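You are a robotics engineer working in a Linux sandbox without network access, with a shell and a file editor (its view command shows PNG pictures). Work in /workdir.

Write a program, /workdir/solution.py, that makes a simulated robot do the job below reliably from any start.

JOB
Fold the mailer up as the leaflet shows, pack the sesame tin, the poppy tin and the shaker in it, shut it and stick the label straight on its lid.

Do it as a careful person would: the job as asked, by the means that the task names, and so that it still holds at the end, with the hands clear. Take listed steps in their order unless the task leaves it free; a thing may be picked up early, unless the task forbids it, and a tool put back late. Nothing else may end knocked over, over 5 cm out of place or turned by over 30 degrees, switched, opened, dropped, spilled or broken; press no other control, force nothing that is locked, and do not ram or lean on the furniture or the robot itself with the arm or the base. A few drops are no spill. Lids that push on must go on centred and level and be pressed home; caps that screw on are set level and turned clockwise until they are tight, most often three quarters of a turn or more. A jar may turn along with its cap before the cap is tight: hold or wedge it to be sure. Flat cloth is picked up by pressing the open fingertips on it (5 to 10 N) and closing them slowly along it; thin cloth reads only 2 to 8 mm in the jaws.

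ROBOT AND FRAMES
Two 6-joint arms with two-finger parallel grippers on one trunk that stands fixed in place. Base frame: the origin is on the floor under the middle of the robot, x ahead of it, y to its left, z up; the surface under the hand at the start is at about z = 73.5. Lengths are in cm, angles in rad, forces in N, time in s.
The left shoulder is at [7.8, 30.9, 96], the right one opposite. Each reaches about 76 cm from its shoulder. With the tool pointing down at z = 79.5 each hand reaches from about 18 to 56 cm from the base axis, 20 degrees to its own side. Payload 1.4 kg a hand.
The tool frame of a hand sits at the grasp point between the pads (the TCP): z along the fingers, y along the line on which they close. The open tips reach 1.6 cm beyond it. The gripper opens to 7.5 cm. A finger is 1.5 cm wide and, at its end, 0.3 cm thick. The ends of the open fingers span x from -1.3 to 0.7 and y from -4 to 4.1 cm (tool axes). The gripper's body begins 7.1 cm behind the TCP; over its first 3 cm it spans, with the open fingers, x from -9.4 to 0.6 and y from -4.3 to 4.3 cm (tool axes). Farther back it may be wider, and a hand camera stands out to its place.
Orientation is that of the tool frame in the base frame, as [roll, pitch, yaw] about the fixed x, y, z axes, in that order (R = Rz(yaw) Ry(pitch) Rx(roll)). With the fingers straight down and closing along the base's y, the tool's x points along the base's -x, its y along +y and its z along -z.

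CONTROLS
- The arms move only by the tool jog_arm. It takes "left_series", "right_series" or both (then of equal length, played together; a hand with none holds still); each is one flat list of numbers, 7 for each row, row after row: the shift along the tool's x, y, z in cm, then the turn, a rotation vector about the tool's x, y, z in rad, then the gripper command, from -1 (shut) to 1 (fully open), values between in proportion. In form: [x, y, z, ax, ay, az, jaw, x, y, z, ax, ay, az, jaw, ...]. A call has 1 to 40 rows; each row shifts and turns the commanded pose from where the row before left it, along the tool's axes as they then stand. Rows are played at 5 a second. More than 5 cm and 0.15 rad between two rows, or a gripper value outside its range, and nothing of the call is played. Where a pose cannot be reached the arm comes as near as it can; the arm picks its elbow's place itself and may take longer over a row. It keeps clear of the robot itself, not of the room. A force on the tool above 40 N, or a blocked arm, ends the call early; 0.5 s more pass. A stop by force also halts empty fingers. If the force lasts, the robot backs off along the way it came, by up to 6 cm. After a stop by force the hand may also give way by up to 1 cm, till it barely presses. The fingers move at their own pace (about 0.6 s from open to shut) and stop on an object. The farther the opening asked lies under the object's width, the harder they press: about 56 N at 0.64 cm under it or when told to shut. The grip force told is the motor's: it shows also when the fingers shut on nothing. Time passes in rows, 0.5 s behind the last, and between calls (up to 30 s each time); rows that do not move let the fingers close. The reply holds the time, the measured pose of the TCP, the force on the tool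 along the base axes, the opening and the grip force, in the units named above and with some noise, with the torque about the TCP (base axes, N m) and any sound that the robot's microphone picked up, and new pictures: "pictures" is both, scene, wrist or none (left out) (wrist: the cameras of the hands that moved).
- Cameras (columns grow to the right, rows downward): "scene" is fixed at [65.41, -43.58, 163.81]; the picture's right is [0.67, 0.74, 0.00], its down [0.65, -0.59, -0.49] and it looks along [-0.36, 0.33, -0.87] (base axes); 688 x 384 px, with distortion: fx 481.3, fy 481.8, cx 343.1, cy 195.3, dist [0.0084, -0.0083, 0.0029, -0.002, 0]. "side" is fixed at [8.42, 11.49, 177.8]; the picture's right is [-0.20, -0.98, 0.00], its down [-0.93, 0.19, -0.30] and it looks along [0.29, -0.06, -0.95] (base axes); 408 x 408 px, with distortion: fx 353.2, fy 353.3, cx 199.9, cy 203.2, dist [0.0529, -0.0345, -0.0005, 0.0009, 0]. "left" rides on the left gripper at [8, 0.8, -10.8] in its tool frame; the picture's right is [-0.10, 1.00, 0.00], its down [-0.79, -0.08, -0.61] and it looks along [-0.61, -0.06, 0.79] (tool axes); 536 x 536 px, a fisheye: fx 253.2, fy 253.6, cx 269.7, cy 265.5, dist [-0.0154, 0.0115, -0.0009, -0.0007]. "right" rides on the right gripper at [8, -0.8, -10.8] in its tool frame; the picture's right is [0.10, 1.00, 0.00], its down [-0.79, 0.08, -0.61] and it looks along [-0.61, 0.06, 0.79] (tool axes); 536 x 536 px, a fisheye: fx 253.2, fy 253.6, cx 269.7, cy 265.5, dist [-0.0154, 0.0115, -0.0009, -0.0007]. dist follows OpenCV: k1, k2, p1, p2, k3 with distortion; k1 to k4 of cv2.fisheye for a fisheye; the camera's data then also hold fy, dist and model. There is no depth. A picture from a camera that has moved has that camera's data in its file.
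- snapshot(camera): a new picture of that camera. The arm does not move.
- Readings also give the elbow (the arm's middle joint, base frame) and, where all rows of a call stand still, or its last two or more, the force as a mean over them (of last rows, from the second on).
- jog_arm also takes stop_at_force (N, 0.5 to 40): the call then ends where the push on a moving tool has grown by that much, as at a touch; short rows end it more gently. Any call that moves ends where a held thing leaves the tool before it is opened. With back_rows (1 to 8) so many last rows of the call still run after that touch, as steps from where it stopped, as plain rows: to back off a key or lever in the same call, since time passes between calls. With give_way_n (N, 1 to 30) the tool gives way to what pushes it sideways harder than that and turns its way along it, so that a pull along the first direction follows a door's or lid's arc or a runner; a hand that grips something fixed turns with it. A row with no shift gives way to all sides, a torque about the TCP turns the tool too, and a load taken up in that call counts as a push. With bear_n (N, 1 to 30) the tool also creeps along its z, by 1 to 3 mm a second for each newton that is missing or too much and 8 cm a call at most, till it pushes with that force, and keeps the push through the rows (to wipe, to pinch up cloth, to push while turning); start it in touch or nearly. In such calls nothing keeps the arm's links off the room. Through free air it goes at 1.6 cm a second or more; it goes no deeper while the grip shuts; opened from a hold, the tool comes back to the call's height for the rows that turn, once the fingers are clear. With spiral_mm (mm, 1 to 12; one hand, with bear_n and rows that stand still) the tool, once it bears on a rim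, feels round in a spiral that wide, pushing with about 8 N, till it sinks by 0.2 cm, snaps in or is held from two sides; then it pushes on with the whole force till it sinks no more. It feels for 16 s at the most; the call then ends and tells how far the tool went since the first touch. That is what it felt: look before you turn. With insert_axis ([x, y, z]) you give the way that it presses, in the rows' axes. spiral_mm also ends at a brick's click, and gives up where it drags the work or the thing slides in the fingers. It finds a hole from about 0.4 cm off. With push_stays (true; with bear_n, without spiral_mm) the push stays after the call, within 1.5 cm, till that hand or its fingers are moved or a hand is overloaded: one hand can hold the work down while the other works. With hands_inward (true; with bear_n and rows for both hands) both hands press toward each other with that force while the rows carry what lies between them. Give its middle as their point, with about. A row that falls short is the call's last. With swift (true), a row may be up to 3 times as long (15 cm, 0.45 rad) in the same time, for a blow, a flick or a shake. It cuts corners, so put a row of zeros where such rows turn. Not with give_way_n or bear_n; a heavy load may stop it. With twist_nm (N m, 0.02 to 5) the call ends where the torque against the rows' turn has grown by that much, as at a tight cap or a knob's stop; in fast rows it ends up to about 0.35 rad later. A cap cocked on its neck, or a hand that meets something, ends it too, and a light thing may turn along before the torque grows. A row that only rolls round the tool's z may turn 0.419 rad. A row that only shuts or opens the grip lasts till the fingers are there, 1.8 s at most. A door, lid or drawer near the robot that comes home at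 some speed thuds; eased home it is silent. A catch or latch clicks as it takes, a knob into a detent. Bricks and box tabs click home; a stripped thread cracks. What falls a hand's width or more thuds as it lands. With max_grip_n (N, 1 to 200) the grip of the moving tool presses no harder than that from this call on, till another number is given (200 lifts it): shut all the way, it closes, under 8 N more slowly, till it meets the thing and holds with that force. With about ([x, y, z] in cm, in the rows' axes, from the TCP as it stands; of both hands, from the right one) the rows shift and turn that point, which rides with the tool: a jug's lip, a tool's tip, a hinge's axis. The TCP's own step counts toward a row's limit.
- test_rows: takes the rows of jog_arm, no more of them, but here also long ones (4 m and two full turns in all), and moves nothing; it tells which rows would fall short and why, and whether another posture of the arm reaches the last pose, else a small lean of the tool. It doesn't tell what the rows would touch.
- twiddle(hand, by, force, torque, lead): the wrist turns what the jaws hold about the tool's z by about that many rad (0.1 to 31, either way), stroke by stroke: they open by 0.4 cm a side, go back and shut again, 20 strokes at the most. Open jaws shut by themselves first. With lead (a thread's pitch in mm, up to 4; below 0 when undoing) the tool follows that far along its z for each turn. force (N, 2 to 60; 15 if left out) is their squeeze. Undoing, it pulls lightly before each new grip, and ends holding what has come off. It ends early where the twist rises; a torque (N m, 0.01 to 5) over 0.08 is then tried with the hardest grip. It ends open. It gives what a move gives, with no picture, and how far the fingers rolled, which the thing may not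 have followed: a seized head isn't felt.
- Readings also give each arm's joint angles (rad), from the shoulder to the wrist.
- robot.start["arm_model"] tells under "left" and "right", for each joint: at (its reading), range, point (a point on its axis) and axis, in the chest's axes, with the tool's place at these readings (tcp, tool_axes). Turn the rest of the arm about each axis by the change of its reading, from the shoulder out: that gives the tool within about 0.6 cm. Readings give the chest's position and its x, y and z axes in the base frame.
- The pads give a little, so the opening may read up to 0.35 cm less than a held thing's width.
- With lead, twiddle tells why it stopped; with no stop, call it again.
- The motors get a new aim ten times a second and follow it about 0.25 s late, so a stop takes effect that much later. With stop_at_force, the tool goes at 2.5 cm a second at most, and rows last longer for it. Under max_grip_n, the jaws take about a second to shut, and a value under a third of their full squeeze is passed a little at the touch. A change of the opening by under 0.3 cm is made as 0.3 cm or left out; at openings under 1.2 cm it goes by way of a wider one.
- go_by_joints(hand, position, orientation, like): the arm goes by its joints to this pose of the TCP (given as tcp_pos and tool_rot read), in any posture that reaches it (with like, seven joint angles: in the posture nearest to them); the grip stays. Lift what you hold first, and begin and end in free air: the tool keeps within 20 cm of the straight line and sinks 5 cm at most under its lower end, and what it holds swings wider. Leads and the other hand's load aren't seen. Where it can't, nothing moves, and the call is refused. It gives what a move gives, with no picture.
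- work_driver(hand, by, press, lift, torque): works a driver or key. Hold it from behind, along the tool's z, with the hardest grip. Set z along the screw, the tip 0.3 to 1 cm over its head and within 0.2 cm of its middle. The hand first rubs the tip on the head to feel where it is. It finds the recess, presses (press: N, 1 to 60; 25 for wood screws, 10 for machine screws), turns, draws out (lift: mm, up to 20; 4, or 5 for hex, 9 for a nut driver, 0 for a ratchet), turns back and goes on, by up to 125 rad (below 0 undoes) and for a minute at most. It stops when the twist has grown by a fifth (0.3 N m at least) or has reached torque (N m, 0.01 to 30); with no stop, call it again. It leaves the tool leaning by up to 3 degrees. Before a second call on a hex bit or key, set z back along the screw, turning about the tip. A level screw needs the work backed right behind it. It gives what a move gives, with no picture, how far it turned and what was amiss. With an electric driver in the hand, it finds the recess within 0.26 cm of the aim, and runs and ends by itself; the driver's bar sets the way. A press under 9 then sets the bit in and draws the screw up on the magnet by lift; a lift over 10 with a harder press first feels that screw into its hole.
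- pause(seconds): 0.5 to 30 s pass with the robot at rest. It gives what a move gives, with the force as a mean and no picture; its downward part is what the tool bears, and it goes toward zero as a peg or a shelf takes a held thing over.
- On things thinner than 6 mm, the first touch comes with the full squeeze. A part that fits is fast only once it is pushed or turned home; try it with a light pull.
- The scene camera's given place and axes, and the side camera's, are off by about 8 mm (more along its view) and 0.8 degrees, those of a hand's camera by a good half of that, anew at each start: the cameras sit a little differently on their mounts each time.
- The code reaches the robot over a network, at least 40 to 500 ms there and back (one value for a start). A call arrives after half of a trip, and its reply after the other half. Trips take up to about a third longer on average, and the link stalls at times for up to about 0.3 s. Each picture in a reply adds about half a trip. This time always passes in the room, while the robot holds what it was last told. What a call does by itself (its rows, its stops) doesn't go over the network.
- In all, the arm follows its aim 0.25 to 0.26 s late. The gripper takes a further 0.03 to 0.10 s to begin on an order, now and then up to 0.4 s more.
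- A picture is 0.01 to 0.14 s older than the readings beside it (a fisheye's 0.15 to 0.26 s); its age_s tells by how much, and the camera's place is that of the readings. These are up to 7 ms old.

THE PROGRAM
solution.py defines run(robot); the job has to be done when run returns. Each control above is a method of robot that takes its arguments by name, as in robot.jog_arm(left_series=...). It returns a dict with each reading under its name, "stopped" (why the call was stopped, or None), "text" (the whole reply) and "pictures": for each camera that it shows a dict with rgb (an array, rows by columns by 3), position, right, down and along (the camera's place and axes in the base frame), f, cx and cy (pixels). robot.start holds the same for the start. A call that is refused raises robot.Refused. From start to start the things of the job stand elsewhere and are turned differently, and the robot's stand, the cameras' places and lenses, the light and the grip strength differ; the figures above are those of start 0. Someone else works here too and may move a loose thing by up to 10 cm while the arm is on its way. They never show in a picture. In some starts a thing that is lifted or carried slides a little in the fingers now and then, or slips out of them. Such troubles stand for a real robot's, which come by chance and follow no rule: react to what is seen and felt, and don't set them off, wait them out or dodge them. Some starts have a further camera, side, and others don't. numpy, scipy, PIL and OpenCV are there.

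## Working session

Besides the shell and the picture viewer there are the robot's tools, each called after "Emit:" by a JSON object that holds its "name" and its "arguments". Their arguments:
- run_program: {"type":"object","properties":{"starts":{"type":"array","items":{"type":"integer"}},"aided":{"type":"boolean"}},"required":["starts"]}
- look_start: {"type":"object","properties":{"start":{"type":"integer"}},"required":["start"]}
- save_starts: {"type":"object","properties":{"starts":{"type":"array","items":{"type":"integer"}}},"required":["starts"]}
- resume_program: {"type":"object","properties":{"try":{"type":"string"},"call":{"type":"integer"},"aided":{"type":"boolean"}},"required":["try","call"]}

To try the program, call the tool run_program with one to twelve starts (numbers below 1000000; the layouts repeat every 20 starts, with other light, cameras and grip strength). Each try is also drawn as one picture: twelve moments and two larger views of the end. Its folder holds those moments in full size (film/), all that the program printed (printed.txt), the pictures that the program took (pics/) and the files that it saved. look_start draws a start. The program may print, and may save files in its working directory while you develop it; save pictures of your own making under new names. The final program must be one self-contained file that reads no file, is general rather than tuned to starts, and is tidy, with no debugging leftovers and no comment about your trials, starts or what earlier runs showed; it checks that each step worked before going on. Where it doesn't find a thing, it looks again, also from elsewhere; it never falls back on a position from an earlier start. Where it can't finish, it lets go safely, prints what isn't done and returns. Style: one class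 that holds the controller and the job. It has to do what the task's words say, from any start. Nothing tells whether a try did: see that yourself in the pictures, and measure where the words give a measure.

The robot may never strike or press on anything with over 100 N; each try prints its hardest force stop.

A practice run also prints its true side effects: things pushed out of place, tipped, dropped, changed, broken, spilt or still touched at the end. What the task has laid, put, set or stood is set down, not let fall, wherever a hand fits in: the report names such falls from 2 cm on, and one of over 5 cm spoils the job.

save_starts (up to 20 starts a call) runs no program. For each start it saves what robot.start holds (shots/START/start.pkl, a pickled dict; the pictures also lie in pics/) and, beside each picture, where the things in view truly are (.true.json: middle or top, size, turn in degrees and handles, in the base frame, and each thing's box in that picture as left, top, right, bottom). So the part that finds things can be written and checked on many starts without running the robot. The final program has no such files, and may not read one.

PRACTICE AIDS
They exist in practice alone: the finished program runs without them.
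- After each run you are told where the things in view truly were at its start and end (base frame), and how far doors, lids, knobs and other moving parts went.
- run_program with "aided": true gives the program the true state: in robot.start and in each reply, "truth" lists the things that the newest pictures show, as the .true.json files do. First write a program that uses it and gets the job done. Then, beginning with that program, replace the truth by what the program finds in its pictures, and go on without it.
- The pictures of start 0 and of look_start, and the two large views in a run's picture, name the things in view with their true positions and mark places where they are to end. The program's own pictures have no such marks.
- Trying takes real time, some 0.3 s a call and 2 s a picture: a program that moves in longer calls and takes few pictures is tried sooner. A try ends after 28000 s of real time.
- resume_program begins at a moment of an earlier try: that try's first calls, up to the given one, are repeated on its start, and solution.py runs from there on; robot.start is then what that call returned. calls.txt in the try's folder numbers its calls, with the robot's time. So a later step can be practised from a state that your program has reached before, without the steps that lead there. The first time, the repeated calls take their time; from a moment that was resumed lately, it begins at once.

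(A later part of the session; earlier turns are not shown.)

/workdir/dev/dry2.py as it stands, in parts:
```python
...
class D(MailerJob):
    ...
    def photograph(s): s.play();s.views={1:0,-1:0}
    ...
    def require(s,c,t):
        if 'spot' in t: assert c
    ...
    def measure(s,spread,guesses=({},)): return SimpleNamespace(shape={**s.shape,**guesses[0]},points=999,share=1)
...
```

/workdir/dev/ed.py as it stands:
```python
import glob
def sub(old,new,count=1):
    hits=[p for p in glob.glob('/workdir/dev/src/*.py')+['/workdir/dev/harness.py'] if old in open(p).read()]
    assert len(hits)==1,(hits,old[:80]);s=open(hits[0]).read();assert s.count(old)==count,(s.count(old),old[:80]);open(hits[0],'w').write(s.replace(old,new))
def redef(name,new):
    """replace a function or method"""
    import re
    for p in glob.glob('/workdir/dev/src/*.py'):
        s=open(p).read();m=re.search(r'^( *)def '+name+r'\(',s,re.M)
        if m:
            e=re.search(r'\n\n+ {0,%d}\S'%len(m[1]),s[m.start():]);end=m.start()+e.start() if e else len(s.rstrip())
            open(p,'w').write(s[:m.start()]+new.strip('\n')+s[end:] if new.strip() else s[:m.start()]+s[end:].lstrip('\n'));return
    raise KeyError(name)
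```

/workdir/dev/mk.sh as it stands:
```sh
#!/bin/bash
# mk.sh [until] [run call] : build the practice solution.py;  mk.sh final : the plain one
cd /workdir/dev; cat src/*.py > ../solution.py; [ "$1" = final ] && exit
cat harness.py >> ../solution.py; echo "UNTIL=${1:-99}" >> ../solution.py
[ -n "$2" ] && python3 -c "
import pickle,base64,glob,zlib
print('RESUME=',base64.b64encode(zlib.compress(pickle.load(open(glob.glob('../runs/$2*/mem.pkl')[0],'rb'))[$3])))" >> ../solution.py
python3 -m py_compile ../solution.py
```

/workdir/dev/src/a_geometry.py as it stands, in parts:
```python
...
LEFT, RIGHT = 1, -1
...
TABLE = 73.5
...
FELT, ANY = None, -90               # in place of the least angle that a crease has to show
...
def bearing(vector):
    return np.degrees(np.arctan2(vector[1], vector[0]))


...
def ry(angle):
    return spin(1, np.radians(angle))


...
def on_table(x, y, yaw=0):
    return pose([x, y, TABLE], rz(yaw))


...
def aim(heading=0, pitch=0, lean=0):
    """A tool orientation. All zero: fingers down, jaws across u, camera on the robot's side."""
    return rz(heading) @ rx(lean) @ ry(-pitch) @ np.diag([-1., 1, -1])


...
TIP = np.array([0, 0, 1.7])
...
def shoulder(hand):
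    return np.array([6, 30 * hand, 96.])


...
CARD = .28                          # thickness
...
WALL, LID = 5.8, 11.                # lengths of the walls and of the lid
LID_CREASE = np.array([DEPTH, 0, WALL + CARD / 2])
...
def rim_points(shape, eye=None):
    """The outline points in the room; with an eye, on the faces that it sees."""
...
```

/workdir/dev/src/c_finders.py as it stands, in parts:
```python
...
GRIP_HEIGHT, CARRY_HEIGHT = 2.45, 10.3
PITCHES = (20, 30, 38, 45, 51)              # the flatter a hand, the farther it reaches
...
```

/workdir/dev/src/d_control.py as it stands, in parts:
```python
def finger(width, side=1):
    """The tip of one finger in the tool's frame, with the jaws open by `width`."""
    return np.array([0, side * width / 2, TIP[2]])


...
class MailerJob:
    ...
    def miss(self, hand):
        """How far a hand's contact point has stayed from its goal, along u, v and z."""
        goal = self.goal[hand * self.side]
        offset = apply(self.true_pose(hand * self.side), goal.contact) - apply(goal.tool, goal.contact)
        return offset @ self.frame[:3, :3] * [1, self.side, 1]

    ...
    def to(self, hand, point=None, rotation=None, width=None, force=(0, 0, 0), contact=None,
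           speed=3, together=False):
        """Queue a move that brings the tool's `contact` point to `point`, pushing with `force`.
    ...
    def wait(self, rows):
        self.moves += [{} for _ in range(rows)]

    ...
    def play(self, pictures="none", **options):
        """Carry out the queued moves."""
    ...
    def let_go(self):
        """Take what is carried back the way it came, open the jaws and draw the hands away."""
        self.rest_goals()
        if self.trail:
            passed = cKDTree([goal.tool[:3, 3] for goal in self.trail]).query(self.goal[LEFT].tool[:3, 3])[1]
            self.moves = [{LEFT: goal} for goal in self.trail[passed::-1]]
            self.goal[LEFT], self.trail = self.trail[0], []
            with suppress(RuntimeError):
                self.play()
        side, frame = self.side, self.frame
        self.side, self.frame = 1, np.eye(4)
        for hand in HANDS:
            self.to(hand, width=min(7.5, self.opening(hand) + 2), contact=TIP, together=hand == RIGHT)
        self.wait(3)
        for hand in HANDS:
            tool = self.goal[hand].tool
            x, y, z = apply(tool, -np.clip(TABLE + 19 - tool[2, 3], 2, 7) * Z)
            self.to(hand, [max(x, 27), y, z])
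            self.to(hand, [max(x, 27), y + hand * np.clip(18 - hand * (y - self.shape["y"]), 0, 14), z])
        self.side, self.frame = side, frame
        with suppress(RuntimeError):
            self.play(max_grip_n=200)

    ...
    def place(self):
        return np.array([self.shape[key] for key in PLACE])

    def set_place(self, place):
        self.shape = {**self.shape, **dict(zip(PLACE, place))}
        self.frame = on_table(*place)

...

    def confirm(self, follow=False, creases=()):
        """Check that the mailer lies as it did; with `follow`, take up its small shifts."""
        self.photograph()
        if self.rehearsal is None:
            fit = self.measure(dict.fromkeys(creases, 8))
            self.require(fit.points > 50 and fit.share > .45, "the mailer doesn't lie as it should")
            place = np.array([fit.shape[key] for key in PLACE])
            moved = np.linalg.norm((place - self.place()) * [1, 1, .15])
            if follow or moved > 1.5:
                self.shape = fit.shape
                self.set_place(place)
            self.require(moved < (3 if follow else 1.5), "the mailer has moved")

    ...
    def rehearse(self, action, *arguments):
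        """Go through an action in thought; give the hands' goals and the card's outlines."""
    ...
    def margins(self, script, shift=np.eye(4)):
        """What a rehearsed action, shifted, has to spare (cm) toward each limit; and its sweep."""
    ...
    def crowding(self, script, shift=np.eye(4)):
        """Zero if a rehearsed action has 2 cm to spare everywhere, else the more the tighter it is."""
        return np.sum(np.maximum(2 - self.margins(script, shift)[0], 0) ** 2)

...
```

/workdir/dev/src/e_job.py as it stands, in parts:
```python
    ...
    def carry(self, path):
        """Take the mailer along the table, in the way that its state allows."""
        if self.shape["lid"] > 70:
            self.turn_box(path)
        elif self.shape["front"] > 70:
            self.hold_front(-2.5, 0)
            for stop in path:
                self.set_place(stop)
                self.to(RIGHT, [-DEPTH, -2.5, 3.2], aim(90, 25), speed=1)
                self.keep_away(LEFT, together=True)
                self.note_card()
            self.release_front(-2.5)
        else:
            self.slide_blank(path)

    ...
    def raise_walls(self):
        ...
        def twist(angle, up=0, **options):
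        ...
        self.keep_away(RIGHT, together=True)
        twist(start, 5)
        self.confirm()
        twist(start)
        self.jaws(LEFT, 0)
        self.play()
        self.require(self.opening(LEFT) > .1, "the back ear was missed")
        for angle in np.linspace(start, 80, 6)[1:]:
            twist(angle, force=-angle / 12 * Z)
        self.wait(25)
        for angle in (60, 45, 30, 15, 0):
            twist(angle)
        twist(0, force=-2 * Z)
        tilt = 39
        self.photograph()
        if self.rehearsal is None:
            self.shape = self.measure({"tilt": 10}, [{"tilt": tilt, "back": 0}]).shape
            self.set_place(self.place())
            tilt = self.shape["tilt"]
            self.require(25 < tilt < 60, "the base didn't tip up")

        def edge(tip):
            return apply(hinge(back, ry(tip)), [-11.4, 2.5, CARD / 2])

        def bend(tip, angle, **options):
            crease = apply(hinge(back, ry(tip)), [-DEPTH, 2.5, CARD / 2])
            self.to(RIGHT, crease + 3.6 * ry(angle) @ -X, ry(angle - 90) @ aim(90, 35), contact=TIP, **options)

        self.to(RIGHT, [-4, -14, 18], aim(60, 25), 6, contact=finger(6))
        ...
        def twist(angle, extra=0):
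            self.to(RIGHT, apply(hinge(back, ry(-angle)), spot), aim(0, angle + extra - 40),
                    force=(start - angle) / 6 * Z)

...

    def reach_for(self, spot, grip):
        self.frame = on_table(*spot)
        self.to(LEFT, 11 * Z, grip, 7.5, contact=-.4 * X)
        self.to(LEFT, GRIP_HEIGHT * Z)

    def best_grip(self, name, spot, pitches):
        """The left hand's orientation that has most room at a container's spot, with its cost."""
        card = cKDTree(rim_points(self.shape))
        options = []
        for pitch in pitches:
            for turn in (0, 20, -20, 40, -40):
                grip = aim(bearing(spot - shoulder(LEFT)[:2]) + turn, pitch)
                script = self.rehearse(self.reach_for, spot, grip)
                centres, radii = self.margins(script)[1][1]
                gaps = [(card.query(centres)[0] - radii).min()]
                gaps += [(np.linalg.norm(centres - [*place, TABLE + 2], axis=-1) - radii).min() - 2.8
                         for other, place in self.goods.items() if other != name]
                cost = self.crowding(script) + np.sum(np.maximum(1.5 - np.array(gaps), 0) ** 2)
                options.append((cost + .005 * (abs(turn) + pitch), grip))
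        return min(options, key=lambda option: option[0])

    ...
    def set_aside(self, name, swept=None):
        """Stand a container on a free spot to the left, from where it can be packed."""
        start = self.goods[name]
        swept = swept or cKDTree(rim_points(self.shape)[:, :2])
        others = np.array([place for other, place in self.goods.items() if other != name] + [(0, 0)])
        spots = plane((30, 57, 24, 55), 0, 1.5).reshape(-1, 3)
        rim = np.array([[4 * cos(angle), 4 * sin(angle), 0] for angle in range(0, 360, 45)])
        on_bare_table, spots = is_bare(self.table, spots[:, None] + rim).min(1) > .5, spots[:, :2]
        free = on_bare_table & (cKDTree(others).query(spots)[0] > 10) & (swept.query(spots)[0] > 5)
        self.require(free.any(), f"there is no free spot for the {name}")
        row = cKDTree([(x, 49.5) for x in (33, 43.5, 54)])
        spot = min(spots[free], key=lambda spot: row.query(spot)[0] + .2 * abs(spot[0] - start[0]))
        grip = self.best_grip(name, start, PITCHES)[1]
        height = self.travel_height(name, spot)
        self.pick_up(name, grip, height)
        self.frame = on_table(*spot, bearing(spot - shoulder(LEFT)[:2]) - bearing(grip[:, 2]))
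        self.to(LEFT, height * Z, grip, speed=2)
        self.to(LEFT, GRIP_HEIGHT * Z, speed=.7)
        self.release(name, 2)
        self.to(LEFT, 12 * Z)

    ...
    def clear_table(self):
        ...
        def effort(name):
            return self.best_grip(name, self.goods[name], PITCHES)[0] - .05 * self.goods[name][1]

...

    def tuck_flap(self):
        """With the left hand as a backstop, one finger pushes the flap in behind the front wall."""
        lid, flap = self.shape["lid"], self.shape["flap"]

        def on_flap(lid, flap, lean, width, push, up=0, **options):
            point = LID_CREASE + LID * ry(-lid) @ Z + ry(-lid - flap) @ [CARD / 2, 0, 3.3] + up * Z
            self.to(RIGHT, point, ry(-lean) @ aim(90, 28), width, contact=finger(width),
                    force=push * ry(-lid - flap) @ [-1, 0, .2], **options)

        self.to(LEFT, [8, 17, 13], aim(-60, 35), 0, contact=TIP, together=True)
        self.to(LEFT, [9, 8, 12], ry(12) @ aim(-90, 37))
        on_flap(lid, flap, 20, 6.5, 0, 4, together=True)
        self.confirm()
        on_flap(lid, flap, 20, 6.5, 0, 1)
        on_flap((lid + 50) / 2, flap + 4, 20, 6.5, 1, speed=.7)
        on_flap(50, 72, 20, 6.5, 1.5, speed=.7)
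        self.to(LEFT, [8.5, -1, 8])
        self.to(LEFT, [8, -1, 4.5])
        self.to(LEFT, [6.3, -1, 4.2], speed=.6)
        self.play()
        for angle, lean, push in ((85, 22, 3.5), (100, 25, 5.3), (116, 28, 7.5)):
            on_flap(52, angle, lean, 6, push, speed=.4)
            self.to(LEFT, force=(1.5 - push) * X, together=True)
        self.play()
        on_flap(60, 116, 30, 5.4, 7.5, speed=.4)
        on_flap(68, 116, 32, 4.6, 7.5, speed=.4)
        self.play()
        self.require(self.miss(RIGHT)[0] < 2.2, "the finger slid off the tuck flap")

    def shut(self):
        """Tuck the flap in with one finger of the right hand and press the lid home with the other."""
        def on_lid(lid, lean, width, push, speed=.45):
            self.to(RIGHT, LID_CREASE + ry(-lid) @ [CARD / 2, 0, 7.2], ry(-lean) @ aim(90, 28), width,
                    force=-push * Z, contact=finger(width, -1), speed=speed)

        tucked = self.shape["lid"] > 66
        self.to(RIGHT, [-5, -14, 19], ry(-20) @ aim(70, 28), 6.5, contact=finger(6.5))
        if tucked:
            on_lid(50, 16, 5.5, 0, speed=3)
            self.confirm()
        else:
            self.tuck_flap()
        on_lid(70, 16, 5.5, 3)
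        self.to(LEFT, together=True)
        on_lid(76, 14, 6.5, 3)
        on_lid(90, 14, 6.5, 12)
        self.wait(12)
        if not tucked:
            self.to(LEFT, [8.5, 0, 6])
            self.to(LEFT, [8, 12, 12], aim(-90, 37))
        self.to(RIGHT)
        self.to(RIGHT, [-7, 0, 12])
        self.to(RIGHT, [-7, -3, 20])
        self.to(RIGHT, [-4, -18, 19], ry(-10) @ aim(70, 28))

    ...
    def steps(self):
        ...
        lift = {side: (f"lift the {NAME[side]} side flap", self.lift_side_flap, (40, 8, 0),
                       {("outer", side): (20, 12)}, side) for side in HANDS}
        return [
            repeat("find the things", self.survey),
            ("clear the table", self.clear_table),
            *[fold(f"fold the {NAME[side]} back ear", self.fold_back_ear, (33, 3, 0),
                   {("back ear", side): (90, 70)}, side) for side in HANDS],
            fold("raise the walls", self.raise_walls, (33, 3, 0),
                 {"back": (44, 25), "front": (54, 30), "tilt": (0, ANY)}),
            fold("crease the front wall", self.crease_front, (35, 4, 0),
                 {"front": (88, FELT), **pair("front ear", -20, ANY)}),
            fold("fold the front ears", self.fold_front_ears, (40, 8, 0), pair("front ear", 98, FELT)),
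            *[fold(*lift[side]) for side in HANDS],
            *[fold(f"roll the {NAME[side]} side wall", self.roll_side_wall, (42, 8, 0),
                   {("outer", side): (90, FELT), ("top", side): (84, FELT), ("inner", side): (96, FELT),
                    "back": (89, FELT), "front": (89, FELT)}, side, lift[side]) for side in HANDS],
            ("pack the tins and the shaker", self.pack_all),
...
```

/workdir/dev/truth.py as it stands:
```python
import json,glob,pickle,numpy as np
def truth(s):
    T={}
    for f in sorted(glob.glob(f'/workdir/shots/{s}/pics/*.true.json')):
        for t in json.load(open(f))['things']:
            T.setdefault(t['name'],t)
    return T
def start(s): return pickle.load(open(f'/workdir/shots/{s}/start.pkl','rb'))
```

```bash
cd /workdir/dev; V=1 N=24 W=300 ./sh.py 064:38 1-1 | cut -c1-300; cat dry2.py; grep -n "PITCHES\|^GOODS\|^GRIP_HEIGHT\|^CARRY\|^LID\|^DEPTH\|^TRUNK\|^FEEDER\|^TIP" -A0 src/a_geometry.py src/c_finders.py; sed -n '/^def aim/,/^def /p;/^def solve_arm/,/^def /p;/^def arm_balls/,/^def /p' src/a_geometry.py
```

```text
#### 064_start38
== 1 clear the table call 11 t 47 137
12 search l[0 .1 6.9]e[0 .1 -.1] r[-9.9 -52.8 13.8]e[-.3 -.2 -.2]
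13 pick_up l[-.1 .1 2.4]e[-.1 .1 -.1]w4.3
14 check_held l[-.2 -.1 4]e[-.2 -.1 0]w4.3 shaker=(42.7,26.5,76.8,1)
15 check_held l[0 .1 2.4]e[0 .1 -.1]w4.3 shaker=(42.1,44.9,75.2,1)
16 act l[0 0 12.1]e[0 0 .1]w6.4 shaker=(42.1,44.9,75.2,0)
17 act l[3.9 25.1 14.1]e[.1 -.1 .1] r[.3 -14.8 13.8]e[-.3 -.1 -.2] | SEE 489 .98 [31.2 -11.4 4.7] err [-.1 -.1 -.3]
18 search l[-.1 .1 7]e[-.1 .1 0] r[3.3 -42.7 13.8]e[-.3 -.1 -.2]
19 pick_up l[-.2 .1 2.3]e[-.2 .1 -.1]w5.3 poppyt=(29,16.3,74.7,0)
20 check_held l[0 0 4]e[0 0 .1]w5.3 poppyt=(29.2,16.2,76.4,0)
21 check_held !! left hand SHORT: row 6 (row 6: the arm would meet the robot's body; short by 1.5 cm and .07 rad) l[-20.1 -1.6 3.8]e[-20.1 -1.6 1.3]w5.3 poppyt=(29.5,26.2,76.3,1)
22 regain_command !! left hand SHORT: row 1 (row 1: the arm would meet the robot's body; short by .5 cm and .0 rad) l[-20.1 -1.6 3.8]e[-20.1 -1.6 1.3]w5.3
23 regain_command !! stopped in row 2 (right hand): the force on the tool changed by as much as was asked; the commanded pose now l [-.4, .5, .5] r[-70.1 -12.9 13.9]e[-.2 .2 -.1]
FAIL set the poppy tin aside a pose was out of reach
24 let_go l[-28.3 -2.8 2.3]e[.1 .3 -.1]w5.3 poppyt=(29,16.5,74.7,0)
25 let_go l[-26.6 -1.1 9.2]e[0 -.1 .3] r[-73.1 -13.4 19]e[.1 0 0]
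26 act l[3.9 25.3 14]e[0 .1 0] r[.5 -14.5 13.9]e[-.1 .2 -.1] | SEE 493 .99 [31.2 -11.3 4.7] err [-.1 0 -.3]
27 search l[-.1 .1 6.8]e[-.1 .1 -.2] r[3.7 -42.4 13.9]e[-.1 .2 -.1]
28 pick_up l[-.2 .1 2.3]e[-.2 .1 -.1]w5.3 poppyt=(28.8,16.4,74.7,0)
29 check_held l[.1 0 4.1]e[.1 0 .2]w5.3 poppyt=(29.1,16.2,76.5,0)
30 check_held !! left hand SHORT: row 5 (row 5: the arm would meet the robot's body; short by .5 cm and .017 rad) l[-21.3 -1.3 3.8]e[-21.3 -1.3 1.4]w5.3 poppyt=(29,25.3,76.3,0)
31 regain_command !! left hand SHORT: row 1 (row 1: the arm would meet the robot's body; short by .3 cm and .0 rad) stopped in row 1 (left hand): the force on the tool changed by as much as was asked; the commanded pose now li [-1.2, .0, .2] l[-21.3 -1.4 3.8]e[-21.3 -1.4 1.4]w5.3
FAIL set the poppy tin aside a pose was out of reach
32 let_go l[-28.5 -3.1 2.3]e[.2 -.1 -.1]w5.3 poppyt=(29.1,16.5,74.7,0)
"""dry run of the planner and all steps with a perfect robot and perfect eyes: dry2.py starts..."""
import sys,os,glob,time
exec(''.join(open(f).read() for f in sorted(glob.glob('/workdir/dev/src/*.py'))))
from truth import start,truth
np.set_printoptions(precision=1,suppress=True,linewidth=220)
LEAF={0:(62.5,-6,-2),1:(58.5,-7,3),2:(73,0,0),3:(67,3,0),4:(58.5,10,7),5:(64.5,-5.7,2),6:(60,-7,0),7:(63,-17,0),8:(66,0,-3),9:(61,-12,0),10:(63,-9,-2),11:(61,4,0),12:(65,-5,2),13:(60.5,4,0),14:(59.5,-7,-7),15:(69.5,8,0),16:(66.5,-12,0),17:(73,10,0),18:(67.5,-18,-2),19:(65,-1,0)}
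EDGE={2:25,17:24,10:19,19:19,8:19,3:19,5:19,12:19,15:19}
class R:
    def __init__(s,n): s.start=start(n);s.r={**s.start,'text':'click','stopped':None}
class D(MailerJob):
    def send(s,series,**k):
        s.reply=s.robot.r;s.n+=1;s.t+=.7+.2*len(next(iter(series.values())))
    def true_pose(s,h): return s.reached[h].tool if hasattr(s,'reached') else super().true_pose(h)
    def take_rows(s,stride=1):
        rows=super().take_rows(stride)
        if s.rehearsal is None and rows: s.rows+=[{**s.reached,**r} for r in rows];s.card.append(rim_points(s.shape))
        return rows
    def measure2(s): pass
    def photograph(s): s.play();s.views={1:0,-1:0}
    def holds(s,c): return True
    def require(s,c,t):
        if 'spot' in t: assert c
    def find_goods(s,v,n): return n
    def find_feeder(s,v): return True
    def measure(s,spread,guesses=({},)): return SimpleNamespace(shape={**s.shape,**guesses[0]},points=999,share=1)
    def label_is_on(s): return True
    def trim_command(s): pass
    def set_aside(s,n,w=None): super().set_aside(n,w);s.notes.append(n[:3]+str(s.goods[n]))
    def carry(s,p):
        super().carry(p)
        if s.rehearsal is None: s.notes.append('->'+str(p[-1]))
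    def search_blank(s,v): return s.true
    def fit_loosely(s,v,sh): return None
    def setup(s,n):
        T=truth(n);m=T['mailer'];s.true={**FLAT,'x':m['centre'][0],'y':m['centre'][1],'yaw':m['yaw']+90};s.n=s.t=0
        s.goods={k:np.array(T[k]['centre'][:2]) for k in GOODS};s.label=np.array([*T['label']['centre'][:2],T['label']['yaw']+90]);s.leaflet=on_table(*LEAF[n])
        g=plane(WORK_AREA,0,MAP_STEP);s.table=(g[...,0]>EDGE.get(n,15))&(g[...,1]<55)
    def survey(s):
        s.photograph=lambda:(s.play(),setattr(s,'views',{h:SimpleNamespace() for h in HANDS}))
        try: super().survey()
        except Exception: pass
        s.shape=s.true;s.set_place(s.place())
def one(n,verbose):
    d=D(R(n));d.setup(n);t0=time.time();out=[]
    for what,step in d.steps():
        d.rows=[];d.card=[];d.notes=[];step();d.play()
        if not d.rows: continue
        sp,B=d.margins(SimpleNamespace(rows=d.rows,card=[rim_points(d.shape)] if 'find' in what else d.card))
        hh=(np.linalg.norm(B[1][0][:,:,None]-B[2][0][:,None],axis=-1)-B[1][1][:,None]-B[2][1]).min()
        w=[f'{k}:{v:.1f}' for k,v in zip('lJ lT rJ rT cF cL lF lL rF rL HH'.split(),[*sp,hh]) if v<LIM]
        if w or verbose: out.append(' '.join([what.replace(' the ',' ').replace(' a ',' '),*(d.notes if verbose else []),*w]))
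    print(n,f'calls {d.n} t {d.t:.0f} cpu {time.time()-t0:.0f}',('\n  ' if verbose else ' | ').join(['']+out),flush=True)
LIM=float(os.environ.get('LIM',1))
if __name__=='__main__':
    from multiprocessing import Pool
    A=[int(x) for x in sys.argv[1:]] or range(20);Pool(2).starmap(one,[(n,len(A)<3) for n in A],1)
src/a_geometry.py:98:TIP = np.array([0, 0, 1.7])
--
src/a_geometry.py:194:DEPTH, WIDTH = 5.65, 10.83          # half sizes of the base
--
src/a_geometry.py:197:LID_CREASE = np.array([DEPTH, 0, WALL + CARD / 2])
--
src/c_finders.py:4:GOODS = {
--
src/c_finders.py:9:GRIP_HEIGHT, CARRY_HEIGHT = 2.45, 10.3
src/c_finders.py:10:PITCHES = (20, 30, 38, 45, 51)              # the flatter a hand, the farther it reaches
--
src/c_finders.py:13:FEEDER = np.array([[-2.1, -6, -1], [9.7, 6, 7.5]])      # corners, from below the label's middle
--
src/c_finders.py:136:TRUNK = (np.array([[-20, -60, 79], [16.2, 60, 86.5]]), np.array([[-20, -8, 0], [13.1, 8, 200]]))
def aim(heading=0, pitch=0, lean=0):
    """A tool orientation. All zero: fingers down, jaws across u, camera on the robot's side."""
    return rz(heading) @ rx(lean) @ ry(-pitch) @ np.diag([-1., 1, -1])


# ---------------------------------------------------------------- the arms

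TIP = np.array([0, 0, 1.7])
WRIST_TO_TCP = np.array([4.4, 0, 16.63])
FLANGE = np.array([[0, 0, 1.], [0, 1, 0], [-1, 0, 0]])
UPPER_ARM, FOREARM, WRIST_LINK = np.array([0, 0, 26.4]), np.array([24.5, 0, 6]), 7.4
JOINT_RANGE = np.array([[-2.583, -1.535, .035, -1.535, .035, -2.059],
                        [3.019, 2.059, 3.054, 1.535, 3.106, 2.059]])
STIFFNESS = np.array([80, 80, 80, 10, 10, 10.])       # N m per rad of the joint servos
FLEX = np.array([.1, 0, .03, .1, .12, .1])            # unread give, as a share of the servos'
STICTION = np.array([4, 11, 10, 8, 5, 4]) * 1e-3      # lag of a joint behind its command
# What is calibrated in an arm: six joint offsets, six bendings per N m of gravity, the camera's
# shift and turn, and the tool's shift in the posture HOME, where the readings are nearly right.
ERROR_MEAN = np.r_[0, -.3, .45, -.85, 0, 0, 0, .025, .13, .42, .6, .4, -.15, 0, .13, 0, .15, 0, .53, 0, .53]
ERROR_SPREAD = np.r_[.4, .3, .55, 1.5, 1.5, 3.5, .001, .02, [.1] * 4, [.35] * 3, [.25] * 3, [.15] * 3]
HOME = np.array([0, .2, 2.16, .7, np.pi / 2, 0])


def shoulder(hand):
def solve_arm(hand, tool):
    """Joint angles for tool poses, and how far (rad) they stay inside the arm's limits."""
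    x, y, z = np.moveaxis(apply(tool, -WRIST_TO_TCP) - shoulder(hand), -1, 0)
    swing = np.arctan2(y, x)
    wrist = spin(2, -swing) @ tool[..., :3, :3] @ FLANGE.T
    pitch = np.arctan2(-wrist[..., 2, 0], wrist[..., 0, 0])
    out, up = np.hypot(x, y) - 2 - WRIST_LINK * np.cos(pitch), z + WRIST_LINK * np.sin(pitch)
    upper, fore, span = UPPER_ARM[2], np.linalg.norm(FOREARM), np.hypot(out, up)
    bend = np.arccos(np.clip((span ** 2 - upper ** 2 - fore ** 2) / (2 * upper * fore), -1, 1))
    lift = np.arctan2(out, up) - np.arctan2(fore * np.sin(bend), upper + fore * np.cos(bend))
    elbow = bend + np.arctan2(FOREARM[2], FOREARM[0])
    joints = np.stack([-hand * swing, lift, elbow, pitch - lift - elbow + np.pi / 2,
                       hand * np.arcsin(np.clip(wrist[..., 1, 0], -1, 1)) + np.pi / 2,
                       hand * np.arctan2(wrist[..., 1, 2], wrist[..., 1, 1])], -1)
    room = np.minimum(joints - JOINT_RANGE[0], JOINT_RANGE[1] - joints).min(-1)
    return joints, np.minimum(room, (upper + fore - span) / 10)


def torques(hand, origins, turns, point, force):
```

```bash
cd /workdir/dev; cp -r src src_064; cat > p.py <<'E'
from ed import *
# tuck: the far finger cages the lid
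redef('tuck_flap','''    def tuck_flap(self):
        """One finger pushes the flap in behind the front wall while the other keeps the lid down.

        The left hand stands behind the box, so that it can't slide away.
        """
        lid, flap = self.shape["lid"], self.shape["flap"]

        def on_flap(lid, flap, lean, width, push, up=0, **options):
            point = LID_CREASE + LID * ry(-lid) @ Z + ry(-lid - flap) @ [CARD / 2, 0, 3.5] + up * Z
            self.to(RIGHT, point, ry(-lean) @ aim(90, 28), width, contact=finger(width),
                    force=push * ry(-lid - flap) @ [-1, 0, .25], **options)

        self.to(LEFT, [8, 17, 13], aim(-60, 35), 0, contact=TIP, together=True)
        self.to(LEFT, [9, 8, 12], ry(12) @ aim(-90, 37))
        on_flap(lid, flap, 20, 4.3, 0, 4, together=True)
        self.confirm()
        on_flap(lid, flap, 20, 4.3, 0, 1)
        on_flap((lid + 50) / 2, flap + 4, 20, 4.3, 1, speed=.7)
        on_flap(50, 72, 20, 4.3, 1.5, speed=.7)
        self.to(LEFT, [8.5, -1, 8])
        self.to(LEFT, [8, -1, 4.5])
        self.to(LEFT, [6.3, -1, 4.2], speed=.6)
        self.play()
        for angle, lean, width, push in ((85, 22, 4.3, 3.5), (100, 25, 4.1, 5.3), (116, 28, 3.8, 7.5)):
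            on_flap(52, angle, lean, width, push, speed=.4)
            self.to(LEFT, force=(1.5 - push) * X, together=True)
            self.play()
        on_flap(62, 116, 30, 3.8, 7.5, speed=.4)
        on_flap(72, 116, 32, 4, 7.5, speed=.4)
        self.play()
        self.require(self.miss(RIGHT)[0] < 2.2, "the finger slid off the tuck flap")
''')
sub('''        on_lid(70, 16, 5.5, 3)
        self.to(LEFT, together=True)
        on_lid(76, 14, 6.5, 3)
''','''        on_lid(73, 16, 5.5, 3)
        self.to(LEFT, together=True)
        self.play()
        on_lid(78, 14, 6.5, 3)
''')
sub('if self.shape["lid"] > 70:\n            self.turn_box','if self.shape["lid"] > 22:\n            self.turn_box')
sub('''            twist(angle, force=-angle / 12 * Z)
        self.wait(25)
''','''            twist(angle, force=-np.interp(angle, [45, 80], [1.5, 7]) * Z)
        self.wait(16)
        self.require(self.gauge("back", {"back": 80}, {"back": 45, "x": home[0]}) > 68, "the back ear slipped")
''')
sub('''        tilt = 39
        self.photograph()
        if self.rehearsal is None:
            self.shape = self.measure({"tilt": 10}, [{"tilt": tilt, "back": 0}]).shape
            self.set_place(self.place())
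            tilt = self.shape["tilt"]
            self.require(25 < tilt < 60, "the base didn't tip up")
''','''        tilt = self.gauge("tilt", {"tilt": 39, "back": 0})
        self.require(25 < tilt < 60, "the base didn't tip up")
''')
sub('''    def confirm(self, follow''','''    def gauge(self, angle, *guesses):
        """Measure an angle while the hands stay where they are; the first guess is hoped for."""
        self.photograph()
        self.shape = {**self.shape, **guesses[0]} if self.rehearsal else self.measure({angle: 10}, guesses).shape
        self.set_place(self.place())
        return self.shape[angle]

    def confirm(self, follow''')
sub('"front": (54, 30), "tilt": (0, ANY)}','"front": (54, 30), "tilt": (0, ANY), "lid": (0, ANY)}')
sub('np.clip(TABLE + 19 - tool[2, 3], 2, 7)','np.clip(TABLE + 17 - tool[2, 3], 2, 10)')
redef('reach_for','''    def reach_for(self, spot, grip, target=None):
        self.frame = on_table(*spot)
        self.to(LEFT, 11 * Z, grip, 7.5, contact=-.4 * X)
        self.to(LEFT, GRIP_HEIGHT * Z)
        if target is not None:
            self.bring_to(target, grip, GRIP_HEIGHT + 1.5)

    def bring_to(self, spot, grip, height):
        self.frame = on_table(*spot, bearing(spot - shoulder(LEFT)[:2]) - bearing(-grip[:, 0]))
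        self.to(LEFT, height * Z, grip, speed=2)
        self.to(LEFT, GRIP_HEIGHT * Z, speed=.7)
''')
sub('def best_grip(self, name, spot, pitches):','def best_grip(self, name, pitches, target=None):')
sub('''        card = cKDTree(rim_points(self.shape))
        options''','''        spot, card = self.goods[name], cKDTree(rim_points(self.shape))
        options''')
sub('''                script = self.rehearse(self.reach_for, spot, grip)
                centres, radii = self.margins(script)[1][1]
''','''                centres, radii = self.margins(self.rehearse(self.reach_for, spot, grip))[1][1]
''')
sub('''                cost = self.crowding(script) + np.sum(np.maximum(1.5 - np.array(gaps), 0) ** 2)
                options.append((cost + .005 * (abs(turn) + pitch), grip))
''','''                cost = self.crowding(self.rehearse(self.reach_for, spot, grip, target))
                cost += np.sum(np.maximum(1.5 - np.array(gaps), 0) ** 2)
                options.append((cost + .005 * (abs(turn) + abs(pitch - 20)), grip))
''')
sub('self.best_grip(name, start, PITCHES)','self.best_grip(name, PITCHES, spot)')
sub('''        self.frame = on_table(*spot, bearing(spot - shoulder(LEFT)[:2]) - bearing(grip[:, 2]))
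        self.to(LEFT, height * Z, grip, speed=2)
        self.to(LEFT, GRIP_HEIGHT * Z, speed=.7)
''','''        self.bring_to(spot, grip, height)
''')
sub('self.best_grip(name, self.goods[name], ','self.best_grip(name, ',3)
sub('PITCHES = (20, 30, 38, 45, 51)              #','PITCHES = (0, 10, 20, 30, 38, 45, 51)       #')
E
python3 p.py; ./mk.sh; time OMP_NUM_THREADS=1 LIM=0.3 python3 dry2.py 18 1 19 15 2>&1 | cut -c1-400; G='^P|confirm' V=1 ./sh.py 064 2-5 | sed 's/ [ps][a-z]*=([^)]*)//g' | awk '/####/{printf "\n%s ",$2} /PLACE/{match($0,/\[[^]]*\]/);printf "%s ",substr($0,RSTART,RLENGTH)}'
```

```text
18 calls 148 t 592 cpu 25  | find things cF:-0.6 | clear table cF:-0.6 | fold left back ear cF:-0.6 | crease front wall HH:-0.5
1 calls 157 t 632 cpu 35  | raise walls lT:-1.4 rT:-1.7 cL:-3.1 | crease front wall HH:-0.5
19 calls 150 t 611 cpu 30  | find things cL:-0.6 | clear table cL:-0.6 | fold left back ear cL:-0.6 | crease front wall HH:-0.5 | stick label on rF:0.1
15 calls 147 t 587 cpu 27  | crease front wall HH:-0.5

064_start21 [25.4 11.2 .3] [25.5 11.2 .2] [30.5 5 4.5] [30.2 6.1 2.6] [33 6 0] [33.1 6 2.2] [35 6 -9] [34.8 6.1 -5.1] 
064_start22 [33 3 0] [34.4 .6 7.8] [34.4 .6 7.7] [34.4 .6 7.7] [35 4 -9] [35.2 3.7 -5.7] 
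064_start26 [31 3 0] [31.4 2.9 .2] [31.4 2.9 .2] [31.4 2.9 .3] [35 4 -9] [35.4 4.2 -8.2] 
064_start28 [32.2 1.8 -20.2] [32.3 1.7 -20.2] [33 3 0] [33 3 0] [32.9 3.2 -2.6] [35 4 -9] [35.2 4 -7.9] 
064_start30 [33 3 0] [33.9 .8 2.6] [33.9 .8 2.6] [33.9 .8 2.6] [35 4 -9] [35.4 3.6 -6.8] 
064_start32 [33 3 0] [33.4 1.7 -9.3] [33.5 1.7 -9.3] [33 1 0] [33 1 0] [33 3.5 -1.5] [35 4 -9] [35 4 -6.8] 
064_start34 [32 3 0] [32 3.1 -3.1] [32 4 0] [32.1 3.9 -.8] [32.1 3.8 -.8] [35 4 -12] [35.2 4.2 -10.2] 
064_start35 [35.3 6 -12.2] [35.4 6.1 -12.1] [35.3 6.1 -12.1] [33 6.5 -6] [33.5 2.5 0] [33.5 2.5 0] [35 4 -9] [35.1 3.7 -6.8] [38.1 3.2 -26.9] 
064_start36 [28.2 -1.7 1.4] [33 3 0] [32.7 2.3 1.4] [32.7 2.2 1.4] [35 4 -6] [35 3.9 -3.7] 
064_start37 [35.2 12.7 11.5] [31 5 0] [32.4 6.3 2.3] [32.5 6.3 2.4] [35 4 -9] [35.3 3.9 -8.6] 
064_start38 
064_start39 [33 6 0] [34.4 6.5 4.6] [29.5 5 0] [29.5 5 0] [29.9 5.1 .6] [30 5.2 .7] [35 3.5 -10.5] [35 7 -9] [35.4 6.7 -9.2] 
real	1m2.740s
user	1m53.972s
sys	0m0.249s
```

```bash
cd /workdir/dev; cat > p.py <<'E'
from ed import *
redef('gauge','''    def gauge(self, angle, *guesses):
        """Measure an angle while the hands stay where they are; the first guess is hoped for."""
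        self.shape = {**self.shape, **guesses[0]}
        self.photograph()
        if self.rehearsal is None:
            self.shape = self.measure({angle: 10}, guesses).shape
            self.set_place(self.place())
        return self.shape[angle]
''')
E
python3 p.py; ./mk.sh; time OMP_NUM_THREADS=1 LIM=0.3 python3 dry2.py 2>&1 | sed 's/ | crease front wall HH:-0.5//' | cut -c1-300
```

```text
0 calls 148 t 595 cpu 27 
1 calls 153 t 613 cpu 35 
2 calls 148 t 598 cpu 27  | find things cF:-0.4 | clear table cF:-0.4 | fold left back ear cF:-0.4
3 calls 147 t 590 cpu 27 
4 calls 146 t 594 cpu 29  | raise walls lT:0.3
5 calls 147 t 587 cpu 27 
6 calls 147 t 586 cpu 29 
7 calls 147 t 591 cpu 26 
8 calls 147 t 584 cpu 28 
9 calls 148 t 591 cpu 27 
10 calls 148 t 596 cpu 27  | find things cF:-0.6 cL:-0.3 | clear table cF:-0.6 cL:-0.3 | fold left back ear cF:-0.6 cL:-0.3
11 calls 155 t 621 cpu 33 
12 calls 148 t 590 cpu 27  | find things cF:-0.2 | clear table cF:-0.2 | fold left back ear cF:-0.2
13 calls 147 t 584 cpu 28 
14 calls 152 t 605 cpu 32 
15 calls 147 t 587 cpu 26 
16 calls 147 t 591 cpu 28 
17 calls 141 t 576 cpu 27 
18 calls 148 t 592 cpu 27  | find things cF:-0.6 | clear table cF:-0.6 | fold left back ear cF:-0.6
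19 calls 150 t 611 cpu 33  | find things cL:-0.6 | clear table cL:-0.6 | fold left back ear cL:-0.6 | stick label on rF:0.1
real	4m49.790s
user	9m17.847s
sys	0m0.546s
```

```bash
cd /workdir/dev
./mk.sh
```

```text
(no output)
```

Emit:
{"name": "run_program", "arguments": {"starts": [21,32,35,38,39,40,43,44,45,47,51,53], "aided": true}}

```text
start 21: the program ran to its end; ended at 754 s after 156 calls; force stops 0; side effects: none; picture: runs/065_start21/film.png
truly, at the start (base frame, cm): mailer middle [25.5, 11.1, 73.6], turned -90.0 degrees; sesame tin middle [57.1, 25.4, 74.7], turned -97.0 degrees; mailer inside top [25.9, 11.1, 73.8], turned -90.0 degrees; poppy tin middle [54.5, 40.0, 74.7], turned 159.0 degrees; shaker middle [35.9, 33.9, 75.2], turned 44.0 degrees; label middle [40.8, -25.1, 81.0], turned -64.0 degrees; mailer right outer wall middle [25.5, -2.7, 73.6], turned to 0.0 degrees (shut 90.0, open 0.0); mailer left inner wall middle [25.4, 31.2, 73.6], turned to 0.0 degrees (shut 90.0, open 0.0); mailer right wall top middle [25.6, -5.9, 73.6], turned to 0.0 degrees (shut 90.0, open 0.0); mailer left wall top middle [25.4, 28.0, 73.6], turned to 0.0 degrees (shut 90.0, open 0.0); mailer right back ear middle [34.0, -1.9, 73.6], turned to 0.0 degrees (shut 90.0, open 0.0); mailer left outer wall middle [25.4, 24.8, 73.6], turned to 0.0 degrees (shut 90.0, open 0.0); mailer right inner wall middle [25.6, -9.1, 73.6], turned to 0.0 degrees (shut 90.0, open 0.0); mailer right front ear middle [17.1, -2.0, 73.6], turned to -0.0 degrees (shut 90.0, open 0.0); mailer left front ear middle [17.0, 24.0, 73.6], turned to -0.0 degrees (shut 90.0, open 0.0); mailer left back ear middle [33.8, 24.1, 73.6], turned to 0.0 degrees (shut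 90.0, open 0.0)
truly, at the end (base frame, cm): mailer middle [44.3, 5.3, 73.6], turned -62.0 degrees; sesame tin middle [47.7, 1.2, 75.0], turned -155.0 degrees; mailer inside top [44.6, 5.5, 73.8], turned -62.0 degrees; poppy tin middle [45.1, 6.6, 75.0], turned 85.0 degrees; shaker middle [41.6, 10.9, 75.5], turned -25.0 degrees; label middle [45.8, 3.6, 79.4], turned -63.0 degrees; mailer left wall top middle [39.4, 14.6, 79.5], turned to 82.8 degrees (shut 90.0, open 0.0); label feeder middle [44.2, -23.5, 77.2], turned -64.0 degrees; mailer left back ear middle [42.1, 16.1, 76.4], turned to 89.5 degrees (shut 90.0, open 0.0); mailer left outer wall middle [39.2, 14.9, 76.6], turned to 89.6 degrees (shut 90.0, open 0.0); mailer left inner wall middle [39.5, 14.3, 76.7], turned to 96.4 degrees (shut 90.0, open 0.0); mailer right front ear middle [46.3, -5.5, 76.4], turned to 89.6 degrees (shut 90.0, open 0.0); mailer left lid wing middle [40.0, 13.5, 77.1], turned to 103.1 degrees (shut 90.0, open 0.0); mailer right wall top middle [49.1, -4.0, 79.5], turned to 82.1 degrees (shut 90.0, open 0.0); mailer left front ear middle [36.6, 13.1, 76.4], turned to 89.8 degrees (shut 90.0, open 0.0); mailer right outer wall middle [49.3, -4.3, 76.6], turned to 89.6 degrees (shut 90.0, open 0.0)
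truly, parts that move: mailer right outer wall turns from 90 (shut) to 0 (open) degrees: 0 at the start, 0 to 90 on the way, 89.6 at the end; mailer left inner wall turns from 90 (shut) to 0 (open) degrees: 0 at the start, 0 to 105.3 on the way, 96.4 at the end; mailer right wall top turns from 90 (shut) to 0 (open) degrees: 0 at the start, 0 to 93.8 on the way, 82.1 at the end; mailer left wall top turns from 90 (shut) to 0 (open) degrees: 0 at the start, 0 to 83.1 on the way, 82.8 at the end; mailer right back ear turns from 90 (shut) to 0 (open) degrees: 0 at the start, 0 to 92.1 on the way, 89.5 at the end; mailer left outer wall turns from 90 (shut) to 0 (open) degrees: 0 at the start, 0 to 90.1 on the way, 89.6 at the end; mailer right inner wall turns from 90 (shut) to 0 (open) degrees: 0 at the start, 0 to 109.4 on the way, 97.1 at the end; mailer right front ear turns from 90 (shut) to 0 (open) degrees: -0 at the start, -47.7 to 172.1 on the way, 89.6 at the end

start 32: the program ran to its end; ended at 758 s after 154 calls; force stops 0; side effects: none; picture: runs/065_start32/film.png
truly, at the start (base frame, cm): mailer middle [32.6, -5.9, 73.6], turned -124.0 degrees; sesame tin middle [39.4, 32.4, 74.7], turned -75.0 degrees; mailer inside top [33.0, -6.1, 73.8], turned -124.0 degrees; poppy tin middle [51.9, 33.0, 74.7], turned 64.0 degrees; shaker middle [50.1, 16.4, 75.2], turned 139.0 degrees; label middle [50.9, -33.4, 81.0], turned -121.0 degrees; mailer front wall middle [25.5, -1.2, 73.6], turned to 0.0 degrees (shut 90.0, open 0.0); mailer right front ear middle [18.5, -12.0, 73.6], turned to -0.0 degrees (shut 90.0, open 0.0); mailer right outer wall middle [25.0, -17.3, 73.6], turned to 0.0 degrees (shut 90.0, open 0.0); mailer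 right wall top middle [23.2, -20.0, 73.6], turned to 0.0 degrees (shut 90.0, open 0.0); mailer back wall middle [39.8, -10.6, 73.6], turned to -0.0 degrees (shut 90.0, open 0.0); mailer right back ear middle [32.5, -21.3, 73.6], turned to 0.0 degrees (shut 90.0, open 0.0); mailer right inner wall middle [21.5, -22.7, 73.6], turned to 0.0 degrees (shut 90.0, open 0.0); mailer left front ear middle [32.8, 9.6, 73.6], turned to -0.0 degrees (shut 90.0, open 0.0); mailer left outer wall middle [40.3, 5.6, 73.6], turned to 0.0 degrees (shut 90.0, open 0.0); mailer left back ear middle [46.8, 0.3, 73.6], turned to 0.0 degrees (shut 90.0, open 0.0)
truly, at the end (base frame, cm): mailer middle [44.4, 5.4, 73.6], turned -64.0 degrees; sesame tin middle [48.3, 0.4, 75.0], turned -145.0 degrees; mailer inside top [44.8, 5.6, 73.8], turned -64.0 degrees; poppy tin middle [45.7, 5.5, 75.0], turned -4.0 degrees; shaker middle [42.3, 10.7, 75.5], turned 71.0 degrees; label middle [45.6, 3.4, 79.4], turned -63.0 degrees; mailer left wall top middle [39.8, 14.8, 79.5], turned to 80.8 degrees (shut 90.0, open 0.0); mailer left back ear middle [42.5, 16.2, 76.4], turned to 89.5 degrees (shut 90.0, open 0.0); mailer left outer wall middle [39.6, 15.1, 76.6], turned to 89.6 degrees (shut 90.0, open 0.0); mailer left inner wall middle [39.9, 14.5, 76.7], turned to 98.4 degrees (shut 90.0, open 0.0); mailer left lid wing middle [40.4, 13.7, 77.2], turned to 103.2 degrees (shut 90.0, open 0.0); mailer right front ear middle [46.2, -5.4, 76.4], turned to 89.8 degrees (shut 90.0, open 0.0); mailer right wall top middle [49.1, -4.0, 79.5], turned to 83.5 degrees (shut 90.0, open 0.0); mailer left front ear middle [36.9, 13.4, 76.4], turned to 89.6 degrees (shut 90.0, open 0.0); mailer right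 outer wall middle [49.2, -4.3, 76.6], turned to 89.6 degrees (shut 90.0, open 0.0); mailer right inner wall middle [48.9, -3.7, 76.7], turned to 95.8 degrees (shut 90.0, open 0.0)
truly, parts that move: mailer front wall turns from 90 (shut) to 0 (open) degrees: 0 at the start, 0 to 152 on the way, 89.4 at the end; mailer right front ear turns from 90 (shut) to 0 (open) degrees: -0 at the start, -39.5 to 172.1 on the way, 89.8 at the end; mailer right outer wall turns from 90 (shut) to 0 (open) degrees: 0 at the start, 0 to 90 on the way, 89.6 at the end; mailer right wall top turns from 90 (shut) to 0 (open) degrees: 0 at the start, 0 to 83.6 on the way, 83.5 at the end; mailer back wall turns from 90 (shut) to 0 (open) degrees: -0 at the start, -0 to 92.4 on the way, 91 at the end; mailer right back ear turns from 90 (shut) to 0 (open) degrees: 0 at the start, 0 to 91.2 on the way, 89.5 at the end; mailer right inner wall turns from 90 (shut) to 0 (open) degrees: 0 at the start, 0 to 110.5 on the way, 95.8 at the end; mailer left front ear turns from 90 (shut) to 0 (open) degrees: -0 at the start, -39.5 to 172.1 on the way, 89.6 at the end

start 35: the program ran to its end; ended at 785 s after 165 calls; force stops 0; side effects: none; picture: runs/065_start35/film.png
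truly, at the start (base frame, cm): mailer middle [35.4, 6.1, 73.6], turned -102.0 degrees; sesame tin middle [48.6, 30.6, 74.7], turned 19.0 degrees; mailer inside top [35.8, 6.1, 73.8], turned -102.0 degrees; poppy tin middle [61.1, 30.6, 74.7], turned 165.0 degrees; shaker middle [65.7, 39.2, 75.2], turned -172.0 degrees; label middle [59.0, -25.9, 81.0], turned -83.0 degrees; mailer right front ear middle [24.4, -4.7, 73.6], turned to -0.0 degrees (shut 90.0, open 0.0); mailer front wall middle [27.0, 8.0, 73.6], turned to 0.0 degrees (shut 90.0, open 0.0); mailer right outer wall middle [32.4, -7.3, 73.6], turned to 0.0 degrees (shut 90.0, open 0.0); mailer right wall top middle [31.7, -10.4, 73.6], turned to 0.0 degrees (shut 90.0, open 0.0); mailer right inner wall middle [31.0, -13.5, 73.6], turned to 0.0 degrees (shut 90.0, open 0.0); mailer right back ear middle [40.8, -8.3, 73.6], turned to 0.0 degrees (shut 90.0, open 0.0); mailer back wall middle [43.7, 4.3, 73.6], turned to -0.0 degrees (shut 90.0, open 0.0); mailer left front ear middle [29.9, 20.6, 73.6], turned to -0.0 degrees (shut 90.0, open 0.0); mailer left outer wall middle [38.3, 19.6, 73.6], turned to 0.0 degrees (shut 90.0, open 0.0); mailer right lid wing middle [49.5, -9.1, 73.6], turned to 0.0 degrees (shut 90.0, open 0.0)
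truly, at the end (base frame, cm): mailer middle [39.6, 5.2, 73.6], turned -90.0 degrees; sesame tin middle [40.3, -0.9, 75.0], turned -70.0 degrees; mailer inside top [40.0, 5.2, 73.8], turned -90.0 degrees; poppy tin middle [40.5, 4.9, 75.0], turned 76.0 degrees; shaker middle [39.7, 10.4, 75.5], turned 90.0 degrees; label middle [59.0, -25.9, 81.0], turned -83.0 degrees; mailer right lid wing middle [44.9, -6.5, 85.1], turned to 19.3 degrees (shut 90.0, open 0.0); mailer right wall top middle [39.7, -5.3, 79.5], turned to 82.7 degrees (shut 90.0, open 0.0); mailer left lid wing middle [43.5, 14.4, 85.2], turned to 103.5 degrees (shut 90.0, open 0.0); mailer left wall top middle [39.6, 15.7, 79.5], turned to 81.2 degrees (shut 90.0, open 0.0); mailer right front ear middle [36.5, -5.3, 76.4], turned to 89.6 degrees (shut 90.0, open 0.0); mailer right outer wall middle [39.7, -5.6, 76.6], turned to 89.6 degrees (shut 90.0, open 0.0); mailer left front ear middle [36.4, 15.7, 76.4], turned to 89.6 degrees (shut 90.0, open 0.0); mailer left outer wall middle [39.6, 16.1, 76.6], turned to 89.6 degrees (shut 90.0, open 0.0); mailer right inner wall middle [39.7, -4.9, 76.7], turned to 96.6 degrees (shut 90.0, open 0.0); mailer left inner wall middle [39.6, 15.3, 76.7], turned to 98.0 degrees (shut 90.0, open 0.0)
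truly, parts that move: mailer right front ear turns from 90 (shut) to 0 (open) degrees: -0 at the start, -43.6 to 172.1 on the way, 89.6 at the end; mailer front wall turns from 90 (shut) to 0 (open) degrees: 0 at the start, 0 to 153.2 on the way, 89.4 at the end; mailer right outer wall turns from 90 (shut) to 0 (open) degrees: 0 at the start, 0 to 90.4 on the way, 89.6 at the end; mailer right wall top turns from 90 (shut) to 0 (open) degrees: 0 at the start, 0 to 98.8 on the way, 82.7 at the end; mailer right inner wall turns from 90 (shut) to 0 (open) degrees: 0 at the start, 0 to 113 on the way, 96.6 at the end; mailer right back ear turns from 90 (shut) to 0 (open) degrees: 0 at the start, 0 to 91.2 on the way, 89.5 at the end; mailer back wall turns from 90 (shut) to 0 (open) degrees: -0 at the start, -0 to 92.2 on the way, 90.6 at the end; mailer left front ear turns from 90 (shut) to 0 (open) degrees: -0 at the start, -43.6 to 172.1 on the way, 89.6 at the end
While trying to crease the lid: a wing didn't fold
While trying to crease the lid: a wing didn't fold
While trying to crease the lid: a wing didn't fold
While trying to crease the lid: a wing didn't fold
While trying to crease the lid: a wing didn't fold

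start 38: the program ran to its end; ended at 748 s after 150 calls; force stops 0; side effects: none; picture: runs/065_start38/film.png
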